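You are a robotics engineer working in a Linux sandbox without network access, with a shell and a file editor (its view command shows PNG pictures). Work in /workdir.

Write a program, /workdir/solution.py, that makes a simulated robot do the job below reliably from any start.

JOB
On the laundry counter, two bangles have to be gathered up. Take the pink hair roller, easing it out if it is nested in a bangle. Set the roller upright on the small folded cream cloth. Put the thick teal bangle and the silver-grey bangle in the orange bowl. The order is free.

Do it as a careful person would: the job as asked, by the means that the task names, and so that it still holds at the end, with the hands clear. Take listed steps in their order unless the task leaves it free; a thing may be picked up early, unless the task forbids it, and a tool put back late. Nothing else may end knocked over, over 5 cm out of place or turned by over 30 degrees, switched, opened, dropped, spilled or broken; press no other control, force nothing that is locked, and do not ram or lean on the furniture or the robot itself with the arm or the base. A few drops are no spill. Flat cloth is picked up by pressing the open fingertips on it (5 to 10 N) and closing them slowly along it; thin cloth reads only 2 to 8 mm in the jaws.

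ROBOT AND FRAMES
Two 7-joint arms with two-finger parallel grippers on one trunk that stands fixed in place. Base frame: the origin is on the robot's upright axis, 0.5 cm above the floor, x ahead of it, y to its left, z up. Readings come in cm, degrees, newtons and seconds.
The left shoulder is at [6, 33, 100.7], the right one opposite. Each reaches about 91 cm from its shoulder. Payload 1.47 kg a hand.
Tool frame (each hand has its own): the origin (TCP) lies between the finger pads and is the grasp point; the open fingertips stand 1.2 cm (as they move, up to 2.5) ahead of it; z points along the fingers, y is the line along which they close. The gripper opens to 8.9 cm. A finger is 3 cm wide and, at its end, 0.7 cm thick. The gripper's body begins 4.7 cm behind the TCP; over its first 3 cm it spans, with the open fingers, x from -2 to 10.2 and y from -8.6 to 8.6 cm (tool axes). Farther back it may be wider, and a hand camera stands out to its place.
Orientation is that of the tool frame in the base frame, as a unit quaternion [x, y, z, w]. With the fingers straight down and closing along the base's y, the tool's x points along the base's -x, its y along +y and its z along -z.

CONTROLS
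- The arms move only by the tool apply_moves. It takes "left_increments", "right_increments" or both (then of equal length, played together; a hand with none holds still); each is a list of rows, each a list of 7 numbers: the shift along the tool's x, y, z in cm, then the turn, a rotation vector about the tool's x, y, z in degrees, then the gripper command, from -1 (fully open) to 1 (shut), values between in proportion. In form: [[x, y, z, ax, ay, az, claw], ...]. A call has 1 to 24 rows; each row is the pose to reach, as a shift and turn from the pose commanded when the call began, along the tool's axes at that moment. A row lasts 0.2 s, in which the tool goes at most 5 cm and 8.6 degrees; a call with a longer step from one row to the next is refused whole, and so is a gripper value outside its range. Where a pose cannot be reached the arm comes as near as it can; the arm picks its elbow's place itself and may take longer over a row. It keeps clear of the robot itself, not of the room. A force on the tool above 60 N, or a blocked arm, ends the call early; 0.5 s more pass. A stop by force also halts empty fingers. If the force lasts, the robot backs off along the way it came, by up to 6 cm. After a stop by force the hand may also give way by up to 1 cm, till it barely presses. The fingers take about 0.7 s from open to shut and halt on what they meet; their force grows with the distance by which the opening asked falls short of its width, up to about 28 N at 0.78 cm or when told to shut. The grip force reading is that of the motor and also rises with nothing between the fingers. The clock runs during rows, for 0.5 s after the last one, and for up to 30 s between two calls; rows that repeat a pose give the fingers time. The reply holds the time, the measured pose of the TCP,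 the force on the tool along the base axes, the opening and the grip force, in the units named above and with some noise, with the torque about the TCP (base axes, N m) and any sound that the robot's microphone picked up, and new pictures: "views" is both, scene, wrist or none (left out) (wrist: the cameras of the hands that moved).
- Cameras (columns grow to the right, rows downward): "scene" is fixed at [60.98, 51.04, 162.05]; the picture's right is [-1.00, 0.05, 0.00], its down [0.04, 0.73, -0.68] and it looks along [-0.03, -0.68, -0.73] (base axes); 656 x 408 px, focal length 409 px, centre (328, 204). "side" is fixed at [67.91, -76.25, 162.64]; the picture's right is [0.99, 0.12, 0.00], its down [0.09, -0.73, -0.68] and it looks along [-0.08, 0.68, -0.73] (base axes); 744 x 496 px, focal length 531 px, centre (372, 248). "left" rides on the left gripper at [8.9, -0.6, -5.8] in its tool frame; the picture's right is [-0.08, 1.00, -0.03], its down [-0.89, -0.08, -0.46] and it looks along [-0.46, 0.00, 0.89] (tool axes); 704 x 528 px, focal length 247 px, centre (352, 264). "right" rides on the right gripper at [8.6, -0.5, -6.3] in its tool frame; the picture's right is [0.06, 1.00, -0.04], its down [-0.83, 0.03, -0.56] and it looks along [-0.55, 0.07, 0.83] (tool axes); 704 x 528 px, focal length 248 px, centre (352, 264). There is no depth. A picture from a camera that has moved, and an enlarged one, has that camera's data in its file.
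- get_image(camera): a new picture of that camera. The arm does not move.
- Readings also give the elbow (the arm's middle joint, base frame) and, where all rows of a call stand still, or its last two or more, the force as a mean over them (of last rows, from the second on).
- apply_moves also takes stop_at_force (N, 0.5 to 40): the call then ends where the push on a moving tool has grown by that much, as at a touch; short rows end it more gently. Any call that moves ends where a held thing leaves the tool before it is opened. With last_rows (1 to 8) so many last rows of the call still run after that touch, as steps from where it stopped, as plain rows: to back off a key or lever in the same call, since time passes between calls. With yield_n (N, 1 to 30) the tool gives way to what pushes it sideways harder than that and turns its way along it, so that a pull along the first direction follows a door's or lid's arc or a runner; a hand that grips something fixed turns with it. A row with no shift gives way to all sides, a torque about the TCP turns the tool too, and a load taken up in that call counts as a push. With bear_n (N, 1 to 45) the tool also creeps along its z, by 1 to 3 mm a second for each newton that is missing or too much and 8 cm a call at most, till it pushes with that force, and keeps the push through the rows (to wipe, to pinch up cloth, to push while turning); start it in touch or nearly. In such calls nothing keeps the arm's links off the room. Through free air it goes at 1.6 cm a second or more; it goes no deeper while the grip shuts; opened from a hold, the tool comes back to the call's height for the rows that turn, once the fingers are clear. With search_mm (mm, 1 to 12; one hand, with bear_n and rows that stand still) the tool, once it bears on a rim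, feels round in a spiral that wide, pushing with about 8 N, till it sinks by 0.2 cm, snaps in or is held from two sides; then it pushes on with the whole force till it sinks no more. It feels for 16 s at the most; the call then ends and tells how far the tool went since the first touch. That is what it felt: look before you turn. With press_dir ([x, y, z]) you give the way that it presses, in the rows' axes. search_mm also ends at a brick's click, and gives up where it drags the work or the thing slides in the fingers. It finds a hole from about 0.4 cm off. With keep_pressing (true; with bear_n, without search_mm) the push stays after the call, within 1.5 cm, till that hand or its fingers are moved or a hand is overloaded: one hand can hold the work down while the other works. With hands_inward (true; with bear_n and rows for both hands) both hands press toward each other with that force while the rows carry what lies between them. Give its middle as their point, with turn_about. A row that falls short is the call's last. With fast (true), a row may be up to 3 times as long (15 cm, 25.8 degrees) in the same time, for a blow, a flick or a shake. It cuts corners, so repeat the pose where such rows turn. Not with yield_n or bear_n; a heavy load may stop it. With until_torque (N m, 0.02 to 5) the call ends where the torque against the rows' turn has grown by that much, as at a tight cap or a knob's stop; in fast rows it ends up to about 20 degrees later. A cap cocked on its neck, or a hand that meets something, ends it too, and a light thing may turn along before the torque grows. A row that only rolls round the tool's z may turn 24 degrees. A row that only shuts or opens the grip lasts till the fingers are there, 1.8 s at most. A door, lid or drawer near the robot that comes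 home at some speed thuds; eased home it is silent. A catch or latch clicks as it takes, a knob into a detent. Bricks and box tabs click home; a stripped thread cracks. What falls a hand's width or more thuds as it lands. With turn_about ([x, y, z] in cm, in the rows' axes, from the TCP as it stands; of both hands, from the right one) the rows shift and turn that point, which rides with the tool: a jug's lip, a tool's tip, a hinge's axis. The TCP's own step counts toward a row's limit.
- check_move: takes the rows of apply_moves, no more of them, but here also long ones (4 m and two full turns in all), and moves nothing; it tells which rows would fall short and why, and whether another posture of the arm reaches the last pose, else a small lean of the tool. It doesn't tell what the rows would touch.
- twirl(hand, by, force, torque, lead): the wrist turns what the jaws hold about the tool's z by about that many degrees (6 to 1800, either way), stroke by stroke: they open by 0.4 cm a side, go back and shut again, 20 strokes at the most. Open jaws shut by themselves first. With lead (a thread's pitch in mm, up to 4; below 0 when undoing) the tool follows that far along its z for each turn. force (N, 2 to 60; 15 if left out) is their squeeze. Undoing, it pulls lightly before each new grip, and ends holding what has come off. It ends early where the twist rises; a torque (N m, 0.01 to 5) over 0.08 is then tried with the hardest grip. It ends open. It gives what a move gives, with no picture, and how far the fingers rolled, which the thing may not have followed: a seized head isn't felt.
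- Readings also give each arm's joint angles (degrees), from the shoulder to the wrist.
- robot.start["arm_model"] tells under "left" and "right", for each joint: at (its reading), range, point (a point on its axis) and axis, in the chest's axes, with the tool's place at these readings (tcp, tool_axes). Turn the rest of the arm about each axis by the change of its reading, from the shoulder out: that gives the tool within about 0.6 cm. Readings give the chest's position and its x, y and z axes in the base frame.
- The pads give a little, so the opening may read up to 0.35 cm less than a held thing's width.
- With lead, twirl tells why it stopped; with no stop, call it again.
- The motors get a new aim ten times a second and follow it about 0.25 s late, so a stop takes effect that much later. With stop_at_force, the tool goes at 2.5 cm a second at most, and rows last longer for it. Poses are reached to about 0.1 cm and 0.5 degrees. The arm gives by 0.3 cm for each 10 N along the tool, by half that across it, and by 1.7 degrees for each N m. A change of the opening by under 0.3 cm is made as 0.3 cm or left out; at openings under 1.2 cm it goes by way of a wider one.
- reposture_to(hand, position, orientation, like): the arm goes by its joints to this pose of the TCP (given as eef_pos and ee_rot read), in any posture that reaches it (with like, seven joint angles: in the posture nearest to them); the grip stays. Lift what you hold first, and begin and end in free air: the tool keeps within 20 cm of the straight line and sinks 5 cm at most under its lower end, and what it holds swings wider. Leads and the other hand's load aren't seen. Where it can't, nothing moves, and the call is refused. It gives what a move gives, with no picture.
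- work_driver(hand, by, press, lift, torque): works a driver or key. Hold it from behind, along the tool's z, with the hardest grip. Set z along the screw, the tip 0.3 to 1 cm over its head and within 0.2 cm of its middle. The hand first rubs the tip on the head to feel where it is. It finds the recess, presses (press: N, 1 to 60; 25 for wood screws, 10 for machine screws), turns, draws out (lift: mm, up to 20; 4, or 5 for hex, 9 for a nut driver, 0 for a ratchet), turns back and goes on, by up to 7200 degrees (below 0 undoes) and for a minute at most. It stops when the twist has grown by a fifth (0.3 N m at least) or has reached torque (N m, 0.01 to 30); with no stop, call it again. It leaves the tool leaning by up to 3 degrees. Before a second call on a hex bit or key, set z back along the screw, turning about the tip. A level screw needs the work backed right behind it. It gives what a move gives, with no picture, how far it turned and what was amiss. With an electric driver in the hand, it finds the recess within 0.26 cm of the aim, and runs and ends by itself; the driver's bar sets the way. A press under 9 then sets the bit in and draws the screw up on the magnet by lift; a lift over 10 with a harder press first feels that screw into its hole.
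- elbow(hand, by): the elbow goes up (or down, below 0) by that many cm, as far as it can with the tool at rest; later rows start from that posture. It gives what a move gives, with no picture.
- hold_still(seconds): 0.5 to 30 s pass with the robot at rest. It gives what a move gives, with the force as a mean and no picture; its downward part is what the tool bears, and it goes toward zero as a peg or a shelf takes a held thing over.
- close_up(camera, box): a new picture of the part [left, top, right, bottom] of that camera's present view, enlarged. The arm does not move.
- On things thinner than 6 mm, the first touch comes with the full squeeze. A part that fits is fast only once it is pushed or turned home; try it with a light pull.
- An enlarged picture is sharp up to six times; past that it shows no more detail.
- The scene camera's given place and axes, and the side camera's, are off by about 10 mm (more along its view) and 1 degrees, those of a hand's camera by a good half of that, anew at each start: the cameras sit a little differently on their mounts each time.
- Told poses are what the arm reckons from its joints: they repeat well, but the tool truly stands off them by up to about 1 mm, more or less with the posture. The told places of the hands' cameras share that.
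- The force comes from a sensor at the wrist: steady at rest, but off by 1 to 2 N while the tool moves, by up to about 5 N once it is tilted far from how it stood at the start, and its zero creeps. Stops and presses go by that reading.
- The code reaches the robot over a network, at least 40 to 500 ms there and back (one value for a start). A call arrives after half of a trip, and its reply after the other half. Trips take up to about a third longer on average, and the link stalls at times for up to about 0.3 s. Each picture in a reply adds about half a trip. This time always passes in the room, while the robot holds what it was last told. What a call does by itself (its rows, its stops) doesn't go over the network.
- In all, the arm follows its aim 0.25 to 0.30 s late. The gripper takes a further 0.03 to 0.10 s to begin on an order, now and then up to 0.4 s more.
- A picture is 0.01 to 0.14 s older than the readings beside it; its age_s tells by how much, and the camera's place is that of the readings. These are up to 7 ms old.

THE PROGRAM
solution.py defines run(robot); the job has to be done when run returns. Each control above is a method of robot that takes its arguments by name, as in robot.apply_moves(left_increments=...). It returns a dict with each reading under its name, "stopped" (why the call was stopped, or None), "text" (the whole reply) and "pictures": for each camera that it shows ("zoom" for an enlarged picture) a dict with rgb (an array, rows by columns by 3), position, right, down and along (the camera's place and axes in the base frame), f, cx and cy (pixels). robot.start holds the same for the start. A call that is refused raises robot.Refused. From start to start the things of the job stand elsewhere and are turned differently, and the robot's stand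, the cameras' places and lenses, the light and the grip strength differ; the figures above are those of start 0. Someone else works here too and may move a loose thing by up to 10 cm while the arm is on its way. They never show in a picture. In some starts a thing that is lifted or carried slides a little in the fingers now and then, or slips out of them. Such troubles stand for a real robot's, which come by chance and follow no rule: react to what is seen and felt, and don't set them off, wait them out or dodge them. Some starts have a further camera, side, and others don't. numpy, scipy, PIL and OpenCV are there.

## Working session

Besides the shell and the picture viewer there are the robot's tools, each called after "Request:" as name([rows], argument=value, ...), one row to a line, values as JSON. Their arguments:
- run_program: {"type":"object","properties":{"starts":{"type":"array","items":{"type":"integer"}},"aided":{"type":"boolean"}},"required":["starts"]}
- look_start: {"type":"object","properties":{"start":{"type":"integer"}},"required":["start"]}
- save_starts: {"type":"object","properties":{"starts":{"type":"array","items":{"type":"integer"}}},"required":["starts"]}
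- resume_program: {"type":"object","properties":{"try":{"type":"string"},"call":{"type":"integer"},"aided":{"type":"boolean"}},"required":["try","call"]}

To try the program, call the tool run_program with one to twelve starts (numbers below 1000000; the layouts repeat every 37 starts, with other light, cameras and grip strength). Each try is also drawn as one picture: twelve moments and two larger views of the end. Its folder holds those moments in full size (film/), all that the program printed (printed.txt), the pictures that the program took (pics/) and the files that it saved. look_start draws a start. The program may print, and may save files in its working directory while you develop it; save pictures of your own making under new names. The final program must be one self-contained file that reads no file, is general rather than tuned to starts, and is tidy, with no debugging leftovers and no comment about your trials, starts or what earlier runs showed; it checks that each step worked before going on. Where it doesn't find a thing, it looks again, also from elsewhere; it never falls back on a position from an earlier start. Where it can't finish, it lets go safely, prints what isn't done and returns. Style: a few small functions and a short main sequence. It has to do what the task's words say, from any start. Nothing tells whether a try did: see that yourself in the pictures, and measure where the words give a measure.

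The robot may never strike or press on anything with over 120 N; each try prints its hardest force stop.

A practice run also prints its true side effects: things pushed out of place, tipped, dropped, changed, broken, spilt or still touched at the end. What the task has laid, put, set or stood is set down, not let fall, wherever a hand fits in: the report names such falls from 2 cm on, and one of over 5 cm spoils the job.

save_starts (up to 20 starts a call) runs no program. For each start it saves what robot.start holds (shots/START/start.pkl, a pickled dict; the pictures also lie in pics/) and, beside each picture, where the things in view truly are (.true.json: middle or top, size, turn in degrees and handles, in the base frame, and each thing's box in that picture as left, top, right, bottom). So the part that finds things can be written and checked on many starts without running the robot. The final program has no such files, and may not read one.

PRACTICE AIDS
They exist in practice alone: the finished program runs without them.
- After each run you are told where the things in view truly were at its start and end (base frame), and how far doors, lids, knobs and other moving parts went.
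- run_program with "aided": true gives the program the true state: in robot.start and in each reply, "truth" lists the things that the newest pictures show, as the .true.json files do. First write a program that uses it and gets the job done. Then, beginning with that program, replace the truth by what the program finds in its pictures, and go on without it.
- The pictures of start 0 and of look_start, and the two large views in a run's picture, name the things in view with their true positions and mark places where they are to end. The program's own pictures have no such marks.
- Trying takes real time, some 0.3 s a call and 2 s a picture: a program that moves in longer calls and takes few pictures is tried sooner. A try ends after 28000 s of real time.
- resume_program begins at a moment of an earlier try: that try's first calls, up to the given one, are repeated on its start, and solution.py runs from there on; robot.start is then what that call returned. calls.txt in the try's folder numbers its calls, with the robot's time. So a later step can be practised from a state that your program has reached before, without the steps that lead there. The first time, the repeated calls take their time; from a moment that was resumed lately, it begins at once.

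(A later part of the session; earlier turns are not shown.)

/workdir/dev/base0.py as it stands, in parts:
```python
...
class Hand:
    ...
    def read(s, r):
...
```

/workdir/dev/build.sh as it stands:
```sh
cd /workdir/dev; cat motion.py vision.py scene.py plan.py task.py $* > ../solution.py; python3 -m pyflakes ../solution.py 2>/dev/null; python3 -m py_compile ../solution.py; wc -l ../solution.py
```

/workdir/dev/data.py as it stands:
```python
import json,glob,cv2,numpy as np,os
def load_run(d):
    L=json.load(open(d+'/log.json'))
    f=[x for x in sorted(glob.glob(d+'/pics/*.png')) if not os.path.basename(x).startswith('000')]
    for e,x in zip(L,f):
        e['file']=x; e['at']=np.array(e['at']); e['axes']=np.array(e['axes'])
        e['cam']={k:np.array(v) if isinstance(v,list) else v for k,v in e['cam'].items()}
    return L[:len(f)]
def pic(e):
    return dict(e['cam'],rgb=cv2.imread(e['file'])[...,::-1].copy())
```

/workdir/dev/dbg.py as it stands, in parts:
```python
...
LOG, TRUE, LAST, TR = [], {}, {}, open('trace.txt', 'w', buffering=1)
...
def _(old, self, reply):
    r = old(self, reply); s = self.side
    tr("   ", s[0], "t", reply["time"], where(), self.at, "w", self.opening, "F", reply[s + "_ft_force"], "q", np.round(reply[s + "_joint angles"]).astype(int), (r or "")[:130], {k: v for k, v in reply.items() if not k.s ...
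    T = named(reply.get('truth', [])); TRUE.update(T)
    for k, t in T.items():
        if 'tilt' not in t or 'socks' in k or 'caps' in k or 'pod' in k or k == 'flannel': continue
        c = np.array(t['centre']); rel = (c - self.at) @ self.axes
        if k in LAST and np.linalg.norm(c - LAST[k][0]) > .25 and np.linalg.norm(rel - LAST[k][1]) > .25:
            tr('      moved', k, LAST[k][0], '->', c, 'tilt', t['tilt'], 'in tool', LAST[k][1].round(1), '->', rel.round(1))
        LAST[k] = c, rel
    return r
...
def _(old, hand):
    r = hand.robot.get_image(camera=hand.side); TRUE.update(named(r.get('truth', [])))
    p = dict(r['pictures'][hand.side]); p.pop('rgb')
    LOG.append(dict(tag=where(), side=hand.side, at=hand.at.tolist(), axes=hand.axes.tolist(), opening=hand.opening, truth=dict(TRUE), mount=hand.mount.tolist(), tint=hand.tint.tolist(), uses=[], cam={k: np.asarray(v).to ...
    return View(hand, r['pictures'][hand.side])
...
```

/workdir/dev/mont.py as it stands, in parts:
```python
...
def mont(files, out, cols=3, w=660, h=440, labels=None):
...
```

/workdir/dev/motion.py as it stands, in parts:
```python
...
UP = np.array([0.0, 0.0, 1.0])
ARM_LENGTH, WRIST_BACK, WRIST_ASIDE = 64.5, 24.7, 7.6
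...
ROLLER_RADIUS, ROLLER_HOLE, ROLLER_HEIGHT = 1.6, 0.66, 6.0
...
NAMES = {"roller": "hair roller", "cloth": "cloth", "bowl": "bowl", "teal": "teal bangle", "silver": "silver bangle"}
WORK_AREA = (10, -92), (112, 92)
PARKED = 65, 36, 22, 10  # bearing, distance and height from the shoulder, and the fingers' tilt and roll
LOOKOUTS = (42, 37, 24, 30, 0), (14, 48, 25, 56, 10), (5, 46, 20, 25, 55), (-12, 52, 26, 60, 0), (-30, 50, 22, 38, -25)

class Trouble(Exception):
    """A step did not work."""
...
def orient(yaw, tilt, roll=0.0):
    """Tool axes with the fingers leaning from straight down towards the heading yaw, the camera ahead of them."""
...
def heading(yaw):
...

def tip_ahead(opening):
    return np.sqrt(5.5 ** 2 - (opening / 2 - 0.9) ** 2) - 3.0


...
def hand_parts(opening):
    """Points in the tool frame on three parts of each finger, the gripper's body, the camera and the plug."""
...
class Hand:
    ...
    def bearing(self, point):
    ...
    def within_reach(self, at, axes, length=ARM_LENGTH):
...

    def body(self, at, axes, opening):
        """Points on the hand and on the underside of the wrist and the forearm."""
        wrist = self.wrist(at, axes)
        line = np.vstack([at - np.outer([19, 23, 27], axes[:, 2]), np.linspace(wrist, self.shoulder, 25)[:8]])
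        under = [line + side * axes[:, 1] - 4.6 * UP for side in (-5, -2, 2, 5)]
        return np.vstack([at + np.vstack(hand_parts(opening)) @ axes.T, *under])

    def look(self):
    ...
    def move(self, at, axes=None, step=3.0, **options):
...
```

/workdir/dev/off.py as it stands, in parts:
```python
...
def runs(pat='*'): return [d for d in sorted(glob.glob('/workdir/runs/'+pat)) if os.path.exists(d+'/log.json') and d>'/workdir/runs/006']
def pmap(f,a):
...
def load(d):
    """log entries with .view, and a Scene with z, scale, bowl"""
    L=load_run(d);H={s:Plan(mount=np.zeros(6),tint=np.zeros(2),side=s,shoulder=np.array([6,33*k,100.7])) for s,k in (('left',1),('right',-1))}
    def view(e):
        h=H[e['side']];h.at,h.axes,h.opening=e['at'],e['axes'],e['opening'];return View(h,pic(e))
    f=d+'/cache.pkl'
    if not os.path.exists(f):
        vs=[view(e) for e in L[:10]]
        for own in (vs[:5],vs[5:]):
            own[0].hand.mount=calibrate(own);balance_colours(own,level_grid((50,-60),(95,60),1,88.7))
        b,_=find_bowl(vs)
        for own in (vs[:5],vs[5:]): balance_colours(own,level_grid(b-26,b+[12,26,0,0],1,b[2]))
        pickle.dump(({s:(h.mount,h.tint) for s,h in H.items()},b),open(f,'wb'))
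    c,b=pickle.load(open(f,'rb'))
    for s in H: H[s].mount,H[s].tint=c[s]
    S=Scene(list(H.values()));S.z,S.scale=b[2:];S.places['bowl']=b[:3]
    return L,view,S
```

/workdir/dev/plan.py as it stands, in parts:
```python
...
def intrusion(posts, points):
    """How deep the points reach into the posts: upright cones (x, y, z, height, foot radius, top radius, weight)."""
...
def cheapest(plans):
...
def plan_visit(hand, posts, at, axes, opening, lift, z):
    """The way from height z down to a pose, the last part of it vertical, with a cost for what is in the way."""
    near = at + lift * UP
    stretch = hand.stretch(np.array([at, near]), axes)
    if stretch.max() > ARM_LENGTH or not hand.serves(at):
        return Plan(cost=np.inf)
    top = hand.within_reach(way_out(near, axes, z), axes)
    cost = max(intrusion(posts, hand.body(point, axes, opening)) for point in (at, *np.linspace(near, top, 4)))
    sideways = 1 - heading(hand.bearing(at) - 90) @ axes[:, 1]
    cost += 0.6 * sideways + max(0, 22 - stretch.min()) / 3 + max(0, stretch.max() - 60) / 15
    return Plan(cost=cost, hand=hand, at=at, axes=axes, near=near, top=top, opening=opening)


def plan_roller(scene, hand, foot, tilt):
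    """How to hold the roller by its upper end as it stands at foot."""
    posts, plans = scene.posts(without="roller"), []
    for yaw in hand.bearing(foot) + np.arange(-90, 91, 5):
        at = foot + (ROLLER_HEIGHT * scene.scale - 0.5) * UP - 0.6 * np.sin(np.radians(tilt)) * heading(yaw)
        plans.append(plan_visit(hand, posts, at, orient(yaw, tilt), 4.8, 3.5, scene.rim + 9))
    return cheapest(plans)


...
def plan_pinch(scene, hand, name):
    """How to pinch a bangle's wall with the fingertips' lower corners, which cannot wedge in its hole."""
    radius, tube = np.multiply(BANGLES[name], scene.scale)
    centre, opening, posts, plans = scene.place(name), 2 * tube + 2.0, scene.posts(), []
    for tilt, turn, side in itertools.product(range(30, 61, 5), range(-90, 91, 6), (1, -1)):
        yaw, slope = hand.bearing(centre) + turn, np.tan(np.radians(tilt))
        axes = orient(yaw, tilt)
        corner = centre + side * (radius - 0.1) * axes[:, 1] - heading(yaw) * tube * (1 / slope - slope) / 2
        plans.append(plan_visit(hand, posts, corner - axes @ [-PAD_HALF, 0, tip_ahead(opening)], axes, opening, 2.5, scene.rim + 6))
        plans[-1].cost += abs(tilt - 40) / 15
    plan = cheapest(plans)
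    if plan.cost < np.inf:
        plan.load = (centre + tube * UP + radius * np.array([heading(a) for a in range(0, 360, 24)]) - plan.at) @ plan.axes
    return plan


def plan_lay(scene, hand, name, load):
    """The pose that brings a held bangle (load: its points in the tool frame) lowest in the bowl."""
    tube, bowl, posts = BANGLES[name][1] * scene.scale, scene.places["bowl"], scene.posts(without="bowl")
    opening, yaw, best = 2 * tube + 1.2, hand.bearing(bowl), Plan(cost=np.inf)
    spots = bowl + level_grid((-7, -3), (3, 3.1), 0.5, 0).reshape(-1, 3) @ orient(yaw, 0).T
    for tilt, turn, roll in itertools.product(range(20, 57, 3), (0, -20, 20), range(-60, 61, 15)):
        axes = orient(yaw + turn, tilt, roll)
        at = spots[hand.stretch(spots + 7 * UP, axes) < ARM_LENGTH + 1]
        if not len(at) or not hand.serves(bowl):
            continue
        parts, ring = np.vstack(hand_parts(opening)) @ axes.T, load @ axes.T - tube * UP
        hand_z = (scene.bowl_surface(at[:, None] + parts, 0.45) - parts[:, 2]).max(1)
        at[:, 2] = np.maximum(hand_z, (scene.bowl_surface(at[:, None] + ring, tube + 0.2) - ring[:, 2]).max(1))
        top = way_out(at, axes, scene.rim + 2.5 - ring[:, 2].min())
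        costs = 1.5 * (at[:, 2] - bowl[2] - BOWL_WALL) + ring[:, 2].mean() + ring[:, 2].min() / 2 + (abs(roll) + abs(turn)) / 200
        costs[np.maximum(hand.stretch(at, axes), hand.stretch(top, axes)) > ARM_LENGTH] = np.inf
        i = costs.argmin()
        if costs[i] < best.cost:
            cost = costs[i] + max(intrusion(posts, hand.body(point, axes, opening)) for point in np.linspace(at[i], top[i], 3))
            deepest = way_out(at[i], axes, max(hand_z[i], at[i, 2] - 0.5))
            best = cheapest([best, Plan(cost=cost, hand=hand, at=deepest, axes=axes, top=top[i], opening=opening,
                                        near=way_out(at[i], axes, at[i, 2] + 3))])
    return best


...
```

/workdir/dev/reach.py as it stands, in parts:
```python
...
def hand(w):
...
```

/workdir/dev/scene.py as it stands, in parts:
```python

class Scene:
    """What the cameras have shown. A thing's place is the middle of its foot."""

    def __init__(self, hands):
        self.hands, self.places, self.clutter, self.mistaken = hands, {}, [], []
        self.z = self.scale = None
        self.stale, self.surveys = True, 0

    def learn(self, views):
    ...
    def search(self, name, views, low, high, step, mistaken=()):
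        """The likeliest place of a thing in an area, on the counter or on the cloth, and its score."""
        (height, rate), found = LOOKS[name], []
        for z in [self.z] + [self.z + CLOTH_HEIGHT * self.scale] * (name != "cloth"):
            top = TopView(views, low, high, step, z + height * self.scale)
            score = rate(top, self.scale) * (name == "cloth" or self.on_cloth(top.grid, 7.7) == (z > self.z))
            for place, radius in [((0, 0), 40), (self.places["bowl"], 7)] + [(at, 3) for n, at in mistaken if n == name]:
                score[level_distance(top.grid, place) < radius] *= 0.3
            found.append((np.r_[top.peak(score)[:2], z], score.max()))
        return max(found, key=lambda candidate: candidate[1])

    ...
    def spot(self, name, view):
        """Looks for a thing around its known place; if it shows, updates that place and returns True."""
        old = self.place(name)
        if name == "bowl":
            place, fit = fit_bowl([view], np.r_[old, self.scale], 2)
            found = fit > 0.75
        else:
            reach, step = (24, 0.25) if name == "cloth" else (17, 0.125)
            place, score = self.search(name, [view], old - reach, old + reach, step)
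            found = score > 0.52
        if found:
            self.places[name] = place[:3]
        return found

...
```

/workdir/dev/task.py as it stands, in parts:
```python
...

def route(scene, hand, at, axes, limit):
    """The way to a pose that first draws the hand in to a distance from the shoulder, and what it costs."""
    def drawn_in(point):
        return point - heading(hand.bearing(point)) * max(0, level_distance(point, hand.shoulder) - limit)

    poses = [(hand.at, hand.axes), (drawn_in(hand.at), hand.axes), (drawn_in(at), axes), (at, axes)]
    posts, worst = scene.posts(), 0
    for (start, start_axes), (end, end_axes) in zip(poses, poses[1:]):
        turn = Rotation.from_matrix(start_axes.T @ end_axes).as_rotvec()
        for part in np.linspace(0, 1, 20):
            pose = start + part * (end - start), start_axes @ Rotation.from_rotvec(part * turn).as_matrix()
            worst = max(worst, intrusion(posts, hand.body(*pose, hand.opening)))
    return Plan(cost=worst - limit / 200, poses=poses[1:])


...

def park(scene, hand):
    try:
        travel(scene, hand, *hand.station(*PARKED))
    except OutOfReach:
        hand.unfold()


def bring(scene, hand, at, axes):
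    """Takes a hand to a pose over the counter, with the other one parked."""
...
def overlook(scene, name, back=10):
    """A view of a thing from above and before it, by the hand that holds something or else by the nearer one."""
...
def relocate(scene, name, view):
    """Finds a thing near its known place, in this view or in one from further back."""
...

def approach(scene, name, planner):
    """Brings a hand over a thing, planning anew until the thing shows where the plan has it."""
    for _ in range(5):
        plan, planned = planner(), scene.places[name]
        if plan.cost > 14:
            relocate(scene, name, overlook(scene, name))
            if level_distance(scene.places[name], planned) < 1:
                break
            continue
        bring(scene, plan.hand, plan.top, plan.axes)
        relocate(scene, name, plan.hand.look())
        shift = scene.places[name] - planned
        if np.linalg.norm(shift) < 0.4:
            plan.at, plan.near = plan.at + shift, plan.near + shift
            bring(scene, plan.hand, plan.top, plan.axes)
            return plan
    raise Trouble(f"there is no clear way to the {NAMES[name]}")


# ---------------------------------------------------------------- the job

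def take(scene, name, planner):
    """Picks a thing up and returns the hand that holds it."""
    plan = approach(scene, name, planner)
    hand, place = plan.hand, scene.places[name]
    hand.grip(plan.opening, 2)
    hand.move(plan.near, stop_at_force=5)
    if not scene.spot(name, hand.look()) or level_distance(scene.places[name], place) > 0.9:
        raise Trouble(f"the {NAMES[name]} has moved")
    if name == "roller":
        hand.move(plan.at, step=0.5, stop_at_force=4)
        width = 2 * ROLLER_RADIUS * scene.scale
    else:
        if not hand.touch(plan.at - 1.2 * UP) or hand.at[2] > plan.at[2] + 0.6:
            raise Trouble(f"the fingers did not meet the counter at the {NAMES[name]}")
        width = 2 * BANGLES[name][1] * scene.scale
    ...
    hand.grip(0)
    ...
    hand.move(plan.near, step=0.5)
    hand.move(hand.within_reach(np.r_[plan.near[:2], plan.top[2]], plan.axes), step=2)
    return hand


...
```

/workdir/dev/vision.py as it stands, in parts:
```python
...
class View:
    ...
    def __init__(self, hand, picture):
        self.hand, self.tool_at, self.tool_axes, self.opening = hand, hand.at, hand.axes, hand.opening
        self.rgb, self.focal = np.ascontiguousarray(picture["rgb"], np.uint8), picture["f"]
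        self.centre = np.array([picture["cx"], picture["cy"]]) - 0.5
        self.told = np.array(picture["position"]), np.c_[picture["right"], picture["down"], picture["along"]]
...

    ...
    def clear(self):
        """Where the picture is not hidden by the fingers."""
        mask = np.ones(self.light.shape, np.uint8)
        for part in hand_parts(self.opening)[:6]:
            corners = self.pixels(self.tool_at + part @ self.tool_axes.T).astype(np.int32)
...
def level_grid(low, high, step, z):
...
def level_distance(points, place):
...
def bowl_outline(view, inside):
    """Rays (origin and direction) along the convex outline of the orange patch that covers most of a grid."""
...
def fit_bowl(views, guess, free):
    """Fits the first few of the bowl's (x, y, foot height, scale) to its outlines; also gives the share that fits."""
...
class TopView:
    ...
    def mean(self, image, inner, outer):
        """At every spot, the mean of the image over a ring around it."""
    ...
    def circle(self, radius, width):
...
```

```bash
cd /workdir/dev; python3 sum.py 009* | cut -c1-420; grep -n -m1 -B12 -A6 TROUBLE ../runs/009_start2000/trace.txt | cut -c1-260; sed -n 28,44p ../runs/009_start2000/calls.txt | cut -c1-200
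```

```text
1998 L0 200s F3 S70 c70 | r0.1/30 r-0.0/30 r1.3/40 r1.3/29 r1.2/40 r1.2/29 | 
1999 L1 247s F4 C69 S71 r62 c74 | l0.2/30 l0.2/30 r1.2/40 r1.7/35 r1.3/40 r1.3/35 | mv bowl 6.1 t0
2000 L2 818s F3 R22 T22 S46 | l0.6/40 r1.1/40 r1.1/23 r0.9/40 r0.9/29 | mv roller 23.9 t92; TROUBLE the left hand was stopped: stopped in row 10 (left hand): the held thing left the tool; the commanded ; mv roller 96.9 t90; TROUBLE the hair roller has not been found; err R 42.26,-9.21 q0.27; TROUBLE the hair roller has not been found; err R 42.97,105.32 q0.22; TROUBLE the hair roller has not been found; err R 21.85,1
2001 L3 213s F2 C41 S73 c61 | l0.1/30 l0.0/30 l1.2/40 l1.1/23 l0.8/40 l0.8/29 | err C 15.32,-13.02 q0.41
2002 L4 219s F2 S69 r65 | l0.1/30 l-0.0/30 r1.2/40 r1.2/23 r0.9/40 r0.9/26 | 
2003 L5 219s F1 S66 r73 c73 | l0.1/30 l-0.0/30 r1.0/40 r1.0/23 r0.8/40 r0.8/26 | 
2004 L6 194s F2 C74 S72 c61 | r0.1/30 r0.0/30 r5.0/40 r5.0/44 r4.6/40 r4.6/47 | mv lid 21.1 t0; mv teal 3.7 t0; mv silver 2.5 t18
2005 L7 226s F3 C71 S67 c72 | l0.1/30 l0.0/30 r1.2/40 r1.2/32 r1.1/40 r1.1/32 | 
2006 L8 218s F3 S57 r73 | l0.1/30 l-0.0/30 r1.2/40 r1.2/32 r0.9/40 r0.9/26 | err s -0.04,0.4 q0.85
2007 L9 204s F3 C74 S66 r68 | l0.1/30 l-0.0/30 r1.0/40 r1.0/26 r0.9/40 r0.9/26 | mv roller 0.4 t0
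2008 L10 202s F4 S71 c64 | l0.1/30 l-0.0/30 r1.0/40 r1.0/26 r0.9/40 r0.9/26 | 
2009 L11 258s F3 C74 S72 r59 c59 | l0.1/30 l-0.0/30 r1.2/40 r1.2/23 r1.0/40 r1.0/26 | err c 0.46,1.25 q0.63; err c 0.51,1.28 q0.65; err c 0.53,1.29 q0.65; TROUBLE there is no clear way to the cloth; err c 0.52,1.28 q0.65; err c 0.53,1.28 q0.64; TROUBLE there is no clear way to the cloth; err c 0.52,1.27 q0.64; err c 0.51,1.26 q0.64; err c 0.52,1.26 q0.65; TROUBLE there is no clear way to the cloth; err c 0.52,1.27 q0
24-    l t 62.8 take/approach/travel [ 56.13 -23.81 112.2 ] w 8.87 F [-0.2, -0.3, 1.2] q [-101  -38  131   66   40   49  -19]  
25-  search roller 1 take/approach [ 58.42 -26.72  93.88] score 1.09 err [-0.08 -0.02]
26-  plan roller left cost 0.6 tilt 40 turn 0 roll -0 [ 58.16 -26.43  99.74]
27-    l t 65.1 take/grip [ 56.17 -23.75 112.22] w 4.77 F [-0.2, 0.1, 1.3] q [-101  -38  131   66   40   48  -19]  
28-    l t 69.6 take [ 58.11 -26.4  103.3 ] w 4.77 F [0.0, -0.2, 1.0] q [-105  -46  136   66   45   40  -21]  
29-  search roller 1 take [ 58.49 -26.76  93.88] score 0.87 err [-0.01 -0.06]
30-    l t 72.4 take [ 58.22 -26.41  99.64] w 4.77 F [0.0, -0.1, 1.1] q [-105  -48  138   70   47   36  -24]  
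31-    l t 74.7 take/grip [ 58.23 -26.4   99.66] w 3.32 F [0.2, -0.3, 1.5] q [-105  -48  138   70   47   36  -24]  
32-    l t 77.2 take [ 58.21 -26.44 103.25] w 3.32 F [0.2, 0.0, 1.1] q [-105  -47  136   66   46   40  -22]  
33-    l t 79.0 take [ 58.12 -26.43 112.47] w 3.32 F [-0.2, -0.3, 1.0] q [-110  -48  132   49   43   55  -15]  
34-    l t 81.7 approach/travel [ 71.77  -3.04 112.65] w 0.0 F [-0.2, 0.4, 0.8] q [-118  -38  127   69   42   49  -20] stopped in row 10 (left hand): the held thing left the tool; the commanded pose is now the measured one 
35-      moved roller [ 58.4 -26.8 110. ] -> [55.   5.2 95.8] tilt 92 in tool [-1.2  0.   2.2] -> [-25.1   0.8   0.9]
36:  TROUBLE the left hand was stopped: stopped in row 10 (left hand): the held thing left the tool; the commanded pose is now the measured one
37-    l t 83.6 back_off/grip [ 71.77  -3.04 112.66] w 0.0 F [-0.3, -0.9, 1.0] q [-118  -38  127   69   42   49  -20]  {'heard': 'thud, thud'}
38-      moved roller [55.   5.2 95.8] -> [ 45.1 -16.9   2. ] tilt 90 in tool [-25.1   0.8   0.9] -> [-83.7  25.   74.2]
39-    l t 85.5 back_off/grip [ 71.77  -3.04 112.66] w 1.49 F [0.0, -0.7, 1.1] q [-118  -38  127   69   42   49  -20]  
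40-  TROUBLE the hair roller has not been found
41-    l t 90.8 survey/travel [ 29.73  61.23 124.56] w 8.83 F [0.6, -0.3, 0.1] q [-66 -38   8 115  10  74  -8]  
42-    l t 94.0 survey/travel [ 50.48  51.14 125.67] w 8.83 F [0.6, -0.5, 0.4] q [-44 -34  17 126  23  32 -26]  
28 65.1 s apply_moves
29 69.6 s apply_moves
30 69.8 s get_image
31 72.4 s apply_moves
32 74.7 s apply_moves
33 77.2 s apply_moves
34 79.0 s apply_moves
35 81.7 s apply_moves
36 83.6 s apply_moves
37 85.5 s apply_moves
38 90.8 s apply_moves
39 91.0 s get_image
40 94.0 s apply_moves
41 94.1 s get_image
42 97.0 s apply_moves
43 97.1 s get_image
44 99.7 s apply_moves
```

View /workdir/runs/009_start2000/film.png

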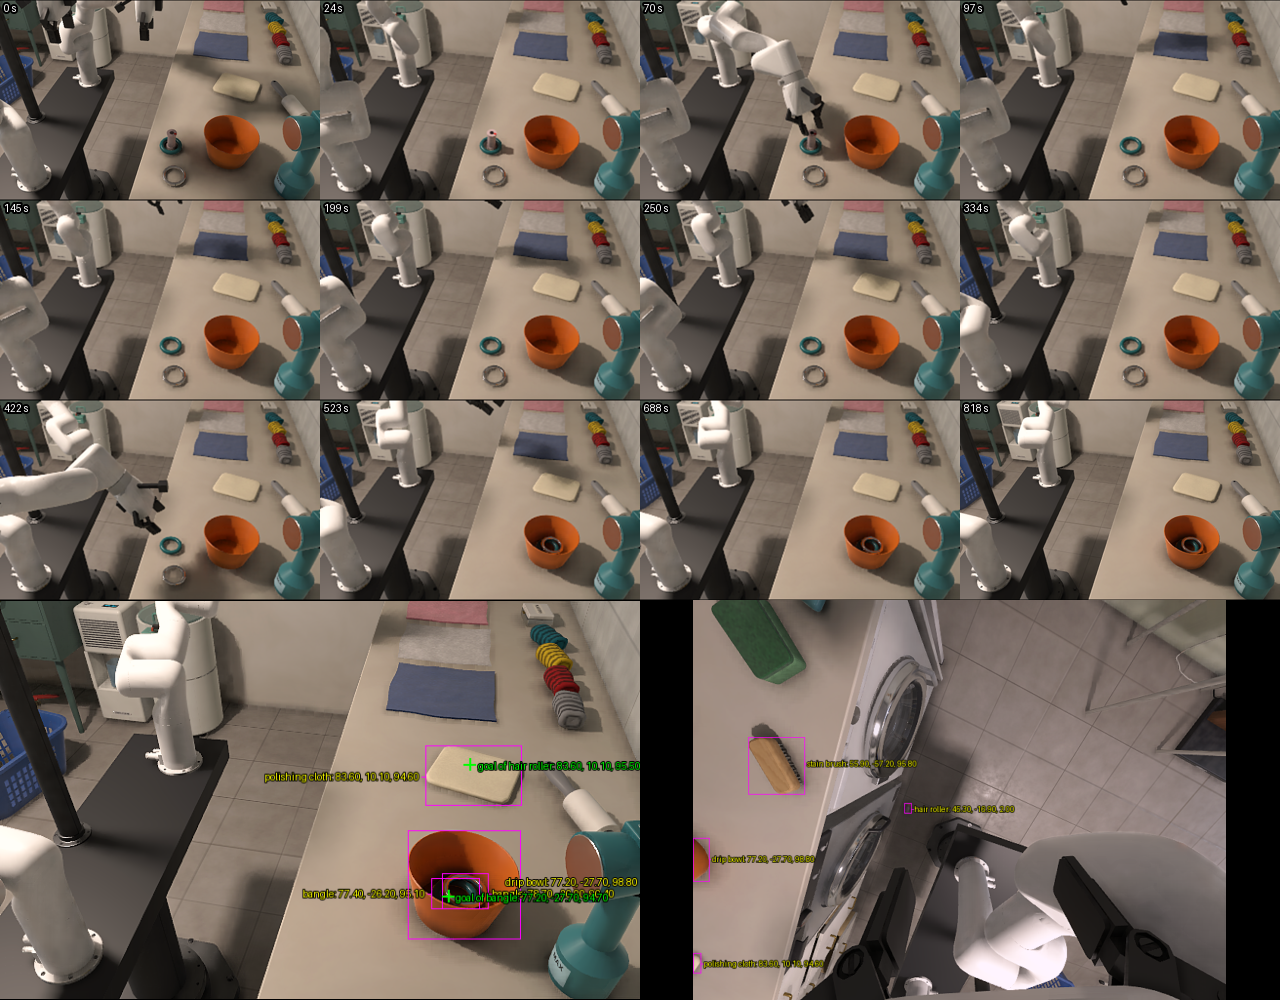

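```bash
cd /workdir/dev; grep -n -B3 -A8 "moved bowl" ../runs/009_start1999/trace.txt | cut -c1-150; grep -E "search cloth" ../runs/009_start2009/trace.txt | head -6; python3 - <<'E'
import pickle
L=pickle.load(open('layouts.pkl','rb'));print(type(L),len(L));k=list(L)[0] if isinstance(L,dict) else 0;print(str(L[k])[:900])
from data import *
from mont import mont
L=load_run('/workdir/runs/009_start2009');M=load_run('/workdir/runs/009_start2001')
mont([L[12]['file'],L[13]['file'],M[0]['file']],'m1.jpg',3,600,450,['2009a','2009b','2001'])
E
cat ev_plan.py
```

```text
48-  plan teal right cost 1.2 tilt 40 turn 3 roll -0 [ 65.52 -16.05  98.27]
49-    r t 136.0 take/grip [ 62.19 -17.28 111.13] w 3.59 F [-0.3, 0.6, 0.7] q [-11  -7  25 117  10  30 -11]  
50-    r t 141.4 take [ 65.52 -16.02 100.8 ] w 3.59 F [0.1, 0.8, 0.3] q [ -9   6  25 121  -2  13  -2]  
51:      moved bowl [ 81.5 -22.5 100.4] -> [ 82.9 -16.6 100.4] tilt 0 in tool [ 5.9 11.1 18.9] -> [12.3  6.1 10.7]
52-  search teal 1 take [ 64.92 -12.9   95.41] score 1.05 err [-0.08 -0.  ]
53-    r t 147.1 take/touch [ 65.55 -16.1   98.34] w 3.59 F [0.0, 0.5, 1.5] q [ -8   9  23 123  -4  10   0] stopped in row 20 (right hand): the force 
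54-    r t 149.8 take/grip [ 65.54 -16.07  98.39] w 1.87 F [0.0, 0.8, 3.5] q [ -8   9  23 123  -4   9  -1]  
55-    r t 151.8 take [ 65.51 -16.   100.76] w 1.87 F [-0.2, 0.4, 0.3] q [ -8   6  25 121  -2  13  -2]  
56-    r t 154.0 take [ 65.54 -16.11 111.2 ] w 1.87 F [-0.3, 0.2, 0.4] q [ -9   0  25 110   4  30  -6]  
57-    r t 159.1 approach/travel [ 80.82 -23.43 112.42] w 1.87 F [-0.7, 1.1, 1.4] q [ -3  38  20  52 -14  59 -25]  
58-  search bowl 1 approach [ 82.96 -16.54  95.41   1.08] score 1.00 err [0.06 0.06] [95.5, 105.3]
59-    r t 164.5 approach/travel [ 81.11 -16.48 112.94] w 1.87 F [-0.1, 0.6, 0.2] q [  1  40  22  50 -18  57 -38]  
  search cloth 10 survey [55.55 28.11 90.88] score 0.74 err [-0.15 -0.09]
  search cloth 1 approach [56.16 29.45 90.88] score 0.63 err [0.46 1.25]
  search cloth 1 approach [55.52 28.17 90.88] score 0.60 err [-0.18 -0.03]
  search cloth 1 approach [56.21 29.48 90.88] score 0.65 err [0.51 1.28]
  search cloth 1 approach [55.55 28.17 90.88] score 0.60 err [-0.15 -0.03]
  search cloth 1 approach [56.23 29.49 90.88] score 0.65 err [0.53 1.29]
<class 'list'> 51
(0, 0, {'roller': {'name': 'hair roller', 'centre': [72.5, -38.5, 86.8], 'size': [3.1, 3.1, 5.8], 'yaw': -171.0, 'tilt': 0, 'foot_top_z': [83.9, 89.7], 'box': [198, 364, 222, 392]}, 'cloth': {'name': 'polishing cloth', 'centre': [65.2, 13.9, 84.5], 'size': [13.6, 15.5, 1.2], 'yaw': -89.0, 'tilt': 0, 'foot_top_z': [83.9, 85.1], 'box': [394, 298, 457, 356]}, 'teal': {'name': 'bangle', 'centre': [72.5, -38.5, 84.6], 'size': [7.9, 7.9, 1.8], 'yaw': -171.0, 'tilt': 0, 'foot_top_z': [83.7, 85.5], 'box': [200, 358, 227, 380]}, 'bowl': {'name': 'drip bowl', 'centre': [87.6, -28.5, 88.3], 'size': [15.3, 15.0, 8.7], 'yaw': 8.0, 'tilt': 0, 'foot_top_z': [83.9, 92.6], 'box': [258, 388, 291, 451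]}, 'silver': {'name': 'bangle', 'centre': [58.7, -41.9, 84.4], 'size': [7.3, 7.3, 1.3], 'yaw': 110.0, 'tilt': 0, 'foot_top_z': [83.8, 85.0], 'box': [163, 316, 195, 339]}})
from off import *
import common
exec(open('plan.py').read()+open('scene0.py').read())
robot=Plan(start=common.load(0));hands=[Hand(robot,'left'),Hand(robot,'right')]
A={l:T for l,s,T in pickle.load(open('layouts.pkl','rb')) if s<37}
for d in RUNS:
    T={}
    for e in load_run(d)[::-1]: T.update(e['truth'])
    A[int(d.split('start')[1])%37]=T
def info(p):
    if p.cost==np.inf: return 'NONE'
    h=p.hand;a=p.axes;tilt=np.degrees(np.arccos(-a[2,2]));yaw=np.degrees(np.arctan2(a[1,2],a[0,2]));roll=Rotation.from_matrix(orient(yaw,tilt).T@a).as_rotvec(degrees=True)[2]
    return f"{h.side[0]} c{p.cost:.1f} ({tilt:.0f},{yaw-h.bearing(p.at):.0f},{roll:.0f})"
def job(l):
    T=A[l];S=Scene();S.scale=s=scale(T);S.z=z=T['bowl']['foot_top_z'][0];S.places={n:np.r_[T[n]['centre'][:2],z] for n in('bowl','roller','teal','silver','cloth')};S.clutter=[]
    for k,v in{'hand steamer':(28*s,4.5,8.5,1),'stain spray':(28*s,4.5,8.5,1),'bar of laundry soap':(4,4.5,4.5,1),'stain brush':(4,4.5,4.5,1)}.items():
        if k in T: S.clutter.append((*T[k]['centre'][:2],z,*v))
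    t=time.time();p=plan_roller_move(S,hands);o=f"{l} roller {info(p)}";S.places['roller']=S.places['cloth']
    for n in BANGLES:
        p=plan_bangle_move(S,hands,n);o+=f" | {n} {info(p)}"
        if p.cost<np.inf:
            q=plan_lay(S,p.hand,n,p.load);G=(q.at+p.load@q.axes.T)[:,2]-z-.3-BANGLES[n][1]*s;o+=f" lay {info(q)} {G.mean():.1f}/{G.min():.1f}"
    return o+f" {time.time()-t:.0f}s"
if __name__=='__main__':
    for o in pmap(job,[int(a) for a in sys.argv[1:]] or range(37)): print(o)
```

View /workdir/dev/m1.jpg

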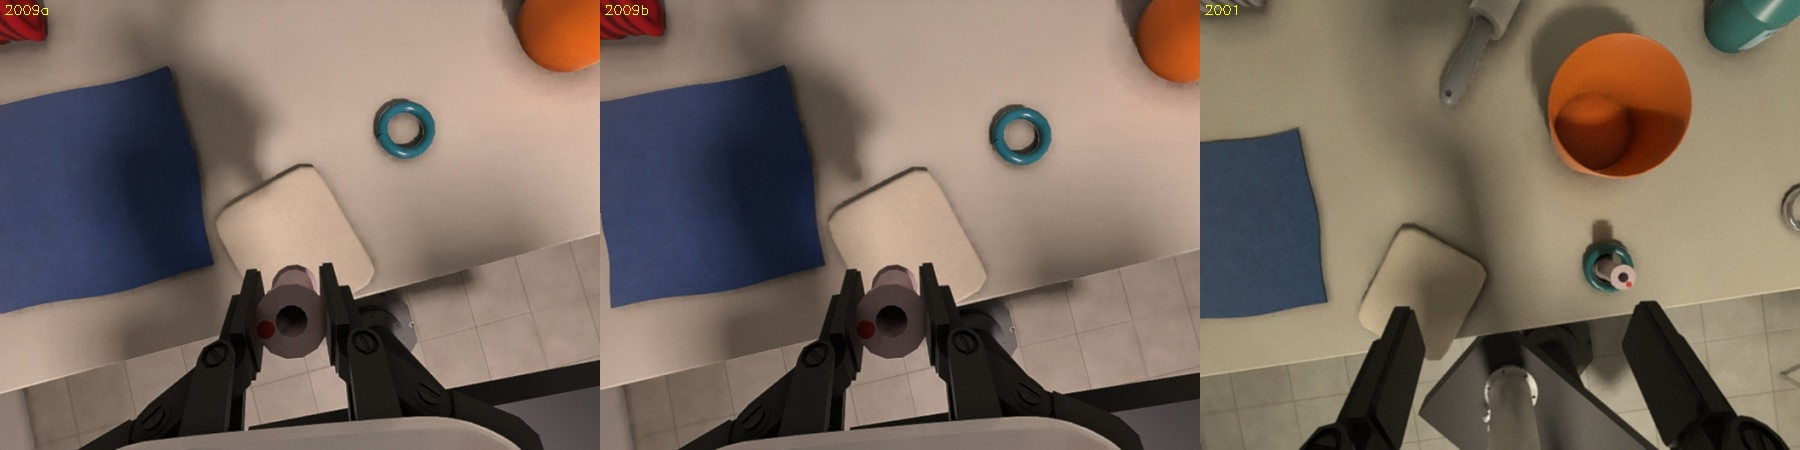

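```bash
cd /workdir/dev; cat > ed.py <<'E'
def sub(f,*pairs):
    s=open('/workdir/dev/'+f).read()
    for a,b in pairs:
        assert s.count(a)==1,(f,a,s.count(a))
        s=s.replace(a,b)
    open('/workdir/dev/'+f,'w').write(s)
def between(f,a,b,new):
    s=open('/workdir/dev/'+f).read();i=s.index(a);j=s.index(b,i) if b else len(s)
    open('/workdir/dev/'+f,'w').write(s[:i]+new+s[j:])
E
cat > t.py <<'E'
from off import *
def job(d):
    L,view,S=load(d);out=[];rng=np.random.default_rng(0)
    for i,e in enumerate(L[:30]):
        if e['tag'] in('take/approach','take','approach','overlook') and 'bowl' not in e['uses']:
            c=np.array(e['truth']['bowl']['centre']);v=view(e)
            for mv in (0,7):
                p,q=fit_bowl([v],np.r_[(c+mv*heading(rng.uniform(0,360)))[:2],S.z,S.scale],2);out.append([mv,np.linalg.norm((p[:2]-c[:2])),q,level_distance(c,e['at']),len(bowl_outline(v,level_grid(c-8,c+8,1,S.z+5)))])
    return out
R=np.array(sum(pmap(job,runs('00[89]*')),[]))
for mv in (0,7):
    r=R[R[:,0]==mv];a=r[r[:,2]>.75];print(mv,len(r),len(a),np.percentile(a[:,1],[50,90,100]),'seen within 25:',(r[r[:,3]<25][:,2]>.75).mean());print(a[a[:,1]>.5])
E
python3 t.py
```

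```text
0 155 106 [0.1  0.24 0.41] seen within 25: 0.9782608695652174
[]
7 155 78 [0.1  0.23 0.34] seen within 25: 0.6521739130434783
[]
```

```bash
cd /workdir/dev; cat > t.py <<'E'
from off import *
def job(d):
    L,view,S=load(d);out=[];rng=np.random.default_rng(0)
    for i,e in enumerate(L[:30]):
        if e['tag'] in('take/approach','take','approach','overlook'):
            c=np.array(e['truth']['bowl']['centre']);v=view(e)
            for mv in (0,10):
                g=np.r_[(c+mv*heading(rng.uniform(0,360)))[:2],S.z,S.scale]
                p0,q0=fit_bowl([v],g,2)
                p,q=max((fit_bowl([v],g+[*sh,0,0],2) for sh in ((0,0),(7,0),(-7,0),(0,7),(0,-7))),key=lambda r:r[1])
                out.append([mv,np.linalg.norm((p[:2]-c[:2])),q,level_distance(c,e['at']),len(bowl_outline(v,level_grid(c-8,c+8,1,S.z+5))),q0,'bowl' in e['uses']])
    return out
R=np.array(sum(pmap(job,runs('00[89]*')),[]))
for mv in (0,10):
    r=R[R[:,0]==mv];a=r[r[:,2]>.75];print(mv,len(r),len(a),np.percentile(a[:,1],[50,90,100]),'seen within 25:',(r[r[:,3]<25][:,[2,5]]>.75).mean(0),'over bowl',(r[r[:,6]>0][:,[2,5]]>.75).mean(0));print(a[a[:,1]>.5])
E
time python3 t.py
```

```text
0 184 136 [0.09 0.22 0.41] seen within 25: [1.   0.99] over bowl [1. 1.]
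[]
10 184 133 [0.09 0.22 0.41] seen within 25: [0.99 0.64] over bowl [1.   0.79]
[]
real	1m3.409s
user	2m0.611s
sys	0m0.446s
```

```bash
cd /workdir/dev; python3 - <<'E'
from ed import *
sub('motion.py',
("WORK_AREA = (10, -92), (112, 92)","WORK_AREA = (0, -92), (112, 92)"),
("LOOKOUTS = (42, 37, 24, 30, 0), (14, 48, 25, 56, 10), (5, 46, 20, 25, 55), (-12, 52, 26, 60, 0), (-30, 50, 22, 38, -25)",
 "LOOKOUTS = ((68, 37, 24, 30, 0), (42, 37, 24, 30, 0), (14, 48, 25, 56, 10),\n            (5, 46, 20, 25, 55), (-12, 52, 26, 60, 0), (-30, 50, 22, 38, -25))"),
('''    def body(self, at, axes, opening):
        """Points on the hand and on the underside of the wrist and the forearm."""''','''    def loads(self):
        return [self.taken.load] if self.taken else []

    def body(self, at, axes, opening):
        """Points on the hand, on its load and on the underside of the wrist and the forearm."""'''),
("np.vstack(hand_parts(opening)) @ axes.T, *under]","np.vstack(hand_parts(opening) + self.loads()) @ axes.T, *under]"),
('''def tip_ahead(''','''def circle(radius):
    return radius * np.array([heading(yaw) for yaw in range(0, 360, 24)])


def tip_ahead('''))
sub('vision.py',
("hand, hand.at, hand.axes, hand.opening\n","hand, hand.at, hand.axes, hand.opening\n        self.own_parts = hand_parts(hand.opening)[:6] + hand.loads()\n"),
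("for part in hand_parts(self.opening)[:6]:","for part in self.own_parts:"),
("not hidden by the fingers.","not hidden by the fingers and their load."))
sub('scene.py',
('''            place, fit = fit_bowl([view], np.r_[old, self.scale], 2)
''','''            guesses = [old] + [old + 7 * heading(yaw) for yaw in range(0, 360, 90)]
            place, fit = likeliest(fit_bowl([view], np.r_[guess, self.scale], 2) for guess in guesses)
'''),
("return max(found, key=lambda candidate: candidate[1])","return likeliest(found)"),
('''class Scene:''','''def likeliest(candidates):
    return max(candidates, key=lambda candidate: candidate[1])


class Scene:'''))
sub('plan.py',
("near=near, top=top, opening=opening)","near=near, top=top, hover=top, opening=opening)"),
("axes=axes, top=top[i], opening=opening,\n                                        near","axes=axes, top=top[i], hover=top[i], opening=opening,\n                                        near"),
('''        plans.append(plan_visit(hand, posts, at, orient(yaw, tilt), 4.8, 3.5, scene.rim + 9))
    return cheapest(plans)
''','''        plans.append(plan_visit(hand, posts, at, orient(yaw, tilt), 4.8, 2.8, scene.rim + 9))
    plan = cheapest(plans)
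    if plan.cost < np.inf:
        ends = [foot + scene.scale * (circle(ROLLER_RADIUS) + height * UP) for height in (0, ROLLER_HEIGHT)]
        plan.load, plan.hover = (np.vstack(ends) - plan.at) @ plan.axes, plan.near if hand.taken else plan.top
    return plan
'''),
("radius * np.array([heading(a) for a in range(0, 360, 24)])","circle(radius)"))
between('task.py','def route(','def park(','''def route(scene, hand, at, axes, limit, z):
    """The way to a pose with the hand drawn in to a distance from its shoulder and raised to z, and its cost."""
    def via(point, turned):
        moved = point - heading(hand.bearing(point)) * max(0, level_distance(point, hand.shoulder) - limit)
        return hand.within_reach(moved + max(0, z - point[2]) * UP, turned, ARM_LENGTH + 0.3), turned

    poses = [(hand.at, hand.axes), via(hand.at, hand.axes), via(at, axes), (at, axes)]
    posts, worst = np.reshape(scene.posts(), (-1, 7)) + [0, 0, 0, 0, 1.5, 1.5, 0], 0
    for (start, start_axes), (end, end_axes) in zip(poses, poses[1:]):
        turn = Rotation.from_matrix(start_axes.T @ end_axes).as_rotvec()
        for part in np.linspace(0, 1, 20):
            pose = start + part * (end - start), start_axes @ Rotation.from_rotvec(part * turn).as_matrix()
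            worst = max(worst, intrusion(posts, hand.body(*pose, hand.opening)))
    return Plan(cost=worst - limit / 200 + z / 2000, poses=poses[1:])


def travel(scene, hand, at, axes):
    """Goes to a pose by the best way past the things. A load stays low where it can, so that a slip does least harm."""
    heights = (0, scene.rim + 6, scene.rim + 9) if scene.z else (0,)
    way = cheapest(route(scene, hand, at, axes, limit, z) for limit in (99, 76, 70, 64, 58, 52) for z in heights
                   if z == 0 or z > min(at[2], hand.at[2]))
    for point, turned in way.poses:
        if np.linalg.norm(point - hand.at) > 0.4 or np.abs(turned - hand.axes).max() > 0.02:
            hand.move(point, turned, 2 if hand.taken else 4.5)


''')
between('task.py','def approach(','# ---------------------------------------------------------------- the job','''def approach(scene, name, planner):
    """Brings a hand over a thing, planning anew until the thing and the bowl show where the plan has them."""
    for _ in range(5):
        plan, planned, bowl = planner(), scene.place(name), scene.place("bowl")
        if plan.cost > 14:
            relocate(scene, name, overlook(scene, name))
            if level_distance(scene.places[name], planned) < 1:
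                break
            continue
        bring(scene, plan.hand, plan.hover, plan.axes)
        view = plan.hand.look()
        scene.spot("bowl", view)
        relocate(scene, name, view)
        shift = scene.places[name] - planned
        if np.linalg.norm(shift) < (2 if name == "cloth" else 0.4) and level_distance(scene.places["bowl"], bowl) < 1:
            if name != "cloth":
                plan.at, plan.near = plan.at + shift, plan.near + shift
            bring(scene, plan.hand, plan.hover, plan.axes)
            return plan
    raise Trouble(f"there is no clear way to the {NAMES[name]}")


''')
sub('task.py',('''    hand.move(hand.within_reach(np.r_[plan.near[:2], plan.top[2]], plan.axes), step=2)
''',''))
sub('scene.py',("""self.places["bowl"], 7)]""","""self.place("bowl"), 7)]"""))
sub('off.py',("side=s,shoulder","side=s,loads=lambda:[],shoulder"),
("""        vs=[view(e) for e in L[:10]]
        for own in (vs[:5],vs[5:]):""","""        n=12 if L[11]['tag']=='survey' else 10;vs=[view(e) for e in L[:n]]
        for own in (vs[:n//2],vs[n//2:]):"""),("for own in (vs[:5],vs[5:]): bal","for own in (vs[:n//2],vs[n//2:]): bal"),
("e['at'],e['axes'],e['opening'];","e['at'],e['axes'],e['opening'];h.loads=lambda:[np.array(x) for x in e.get('loads',[])];"))
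sub('dbg.py',("truth=dict(TRUE), mount","truth=dict(TRUE), loads=[x.tolist() for x in hand.loads()], mount"),("k == 'flannel'","k in ('flannel', 'lid')"))
E
sh build.sh dbg.py
```

```text
933 ../solution.py
```

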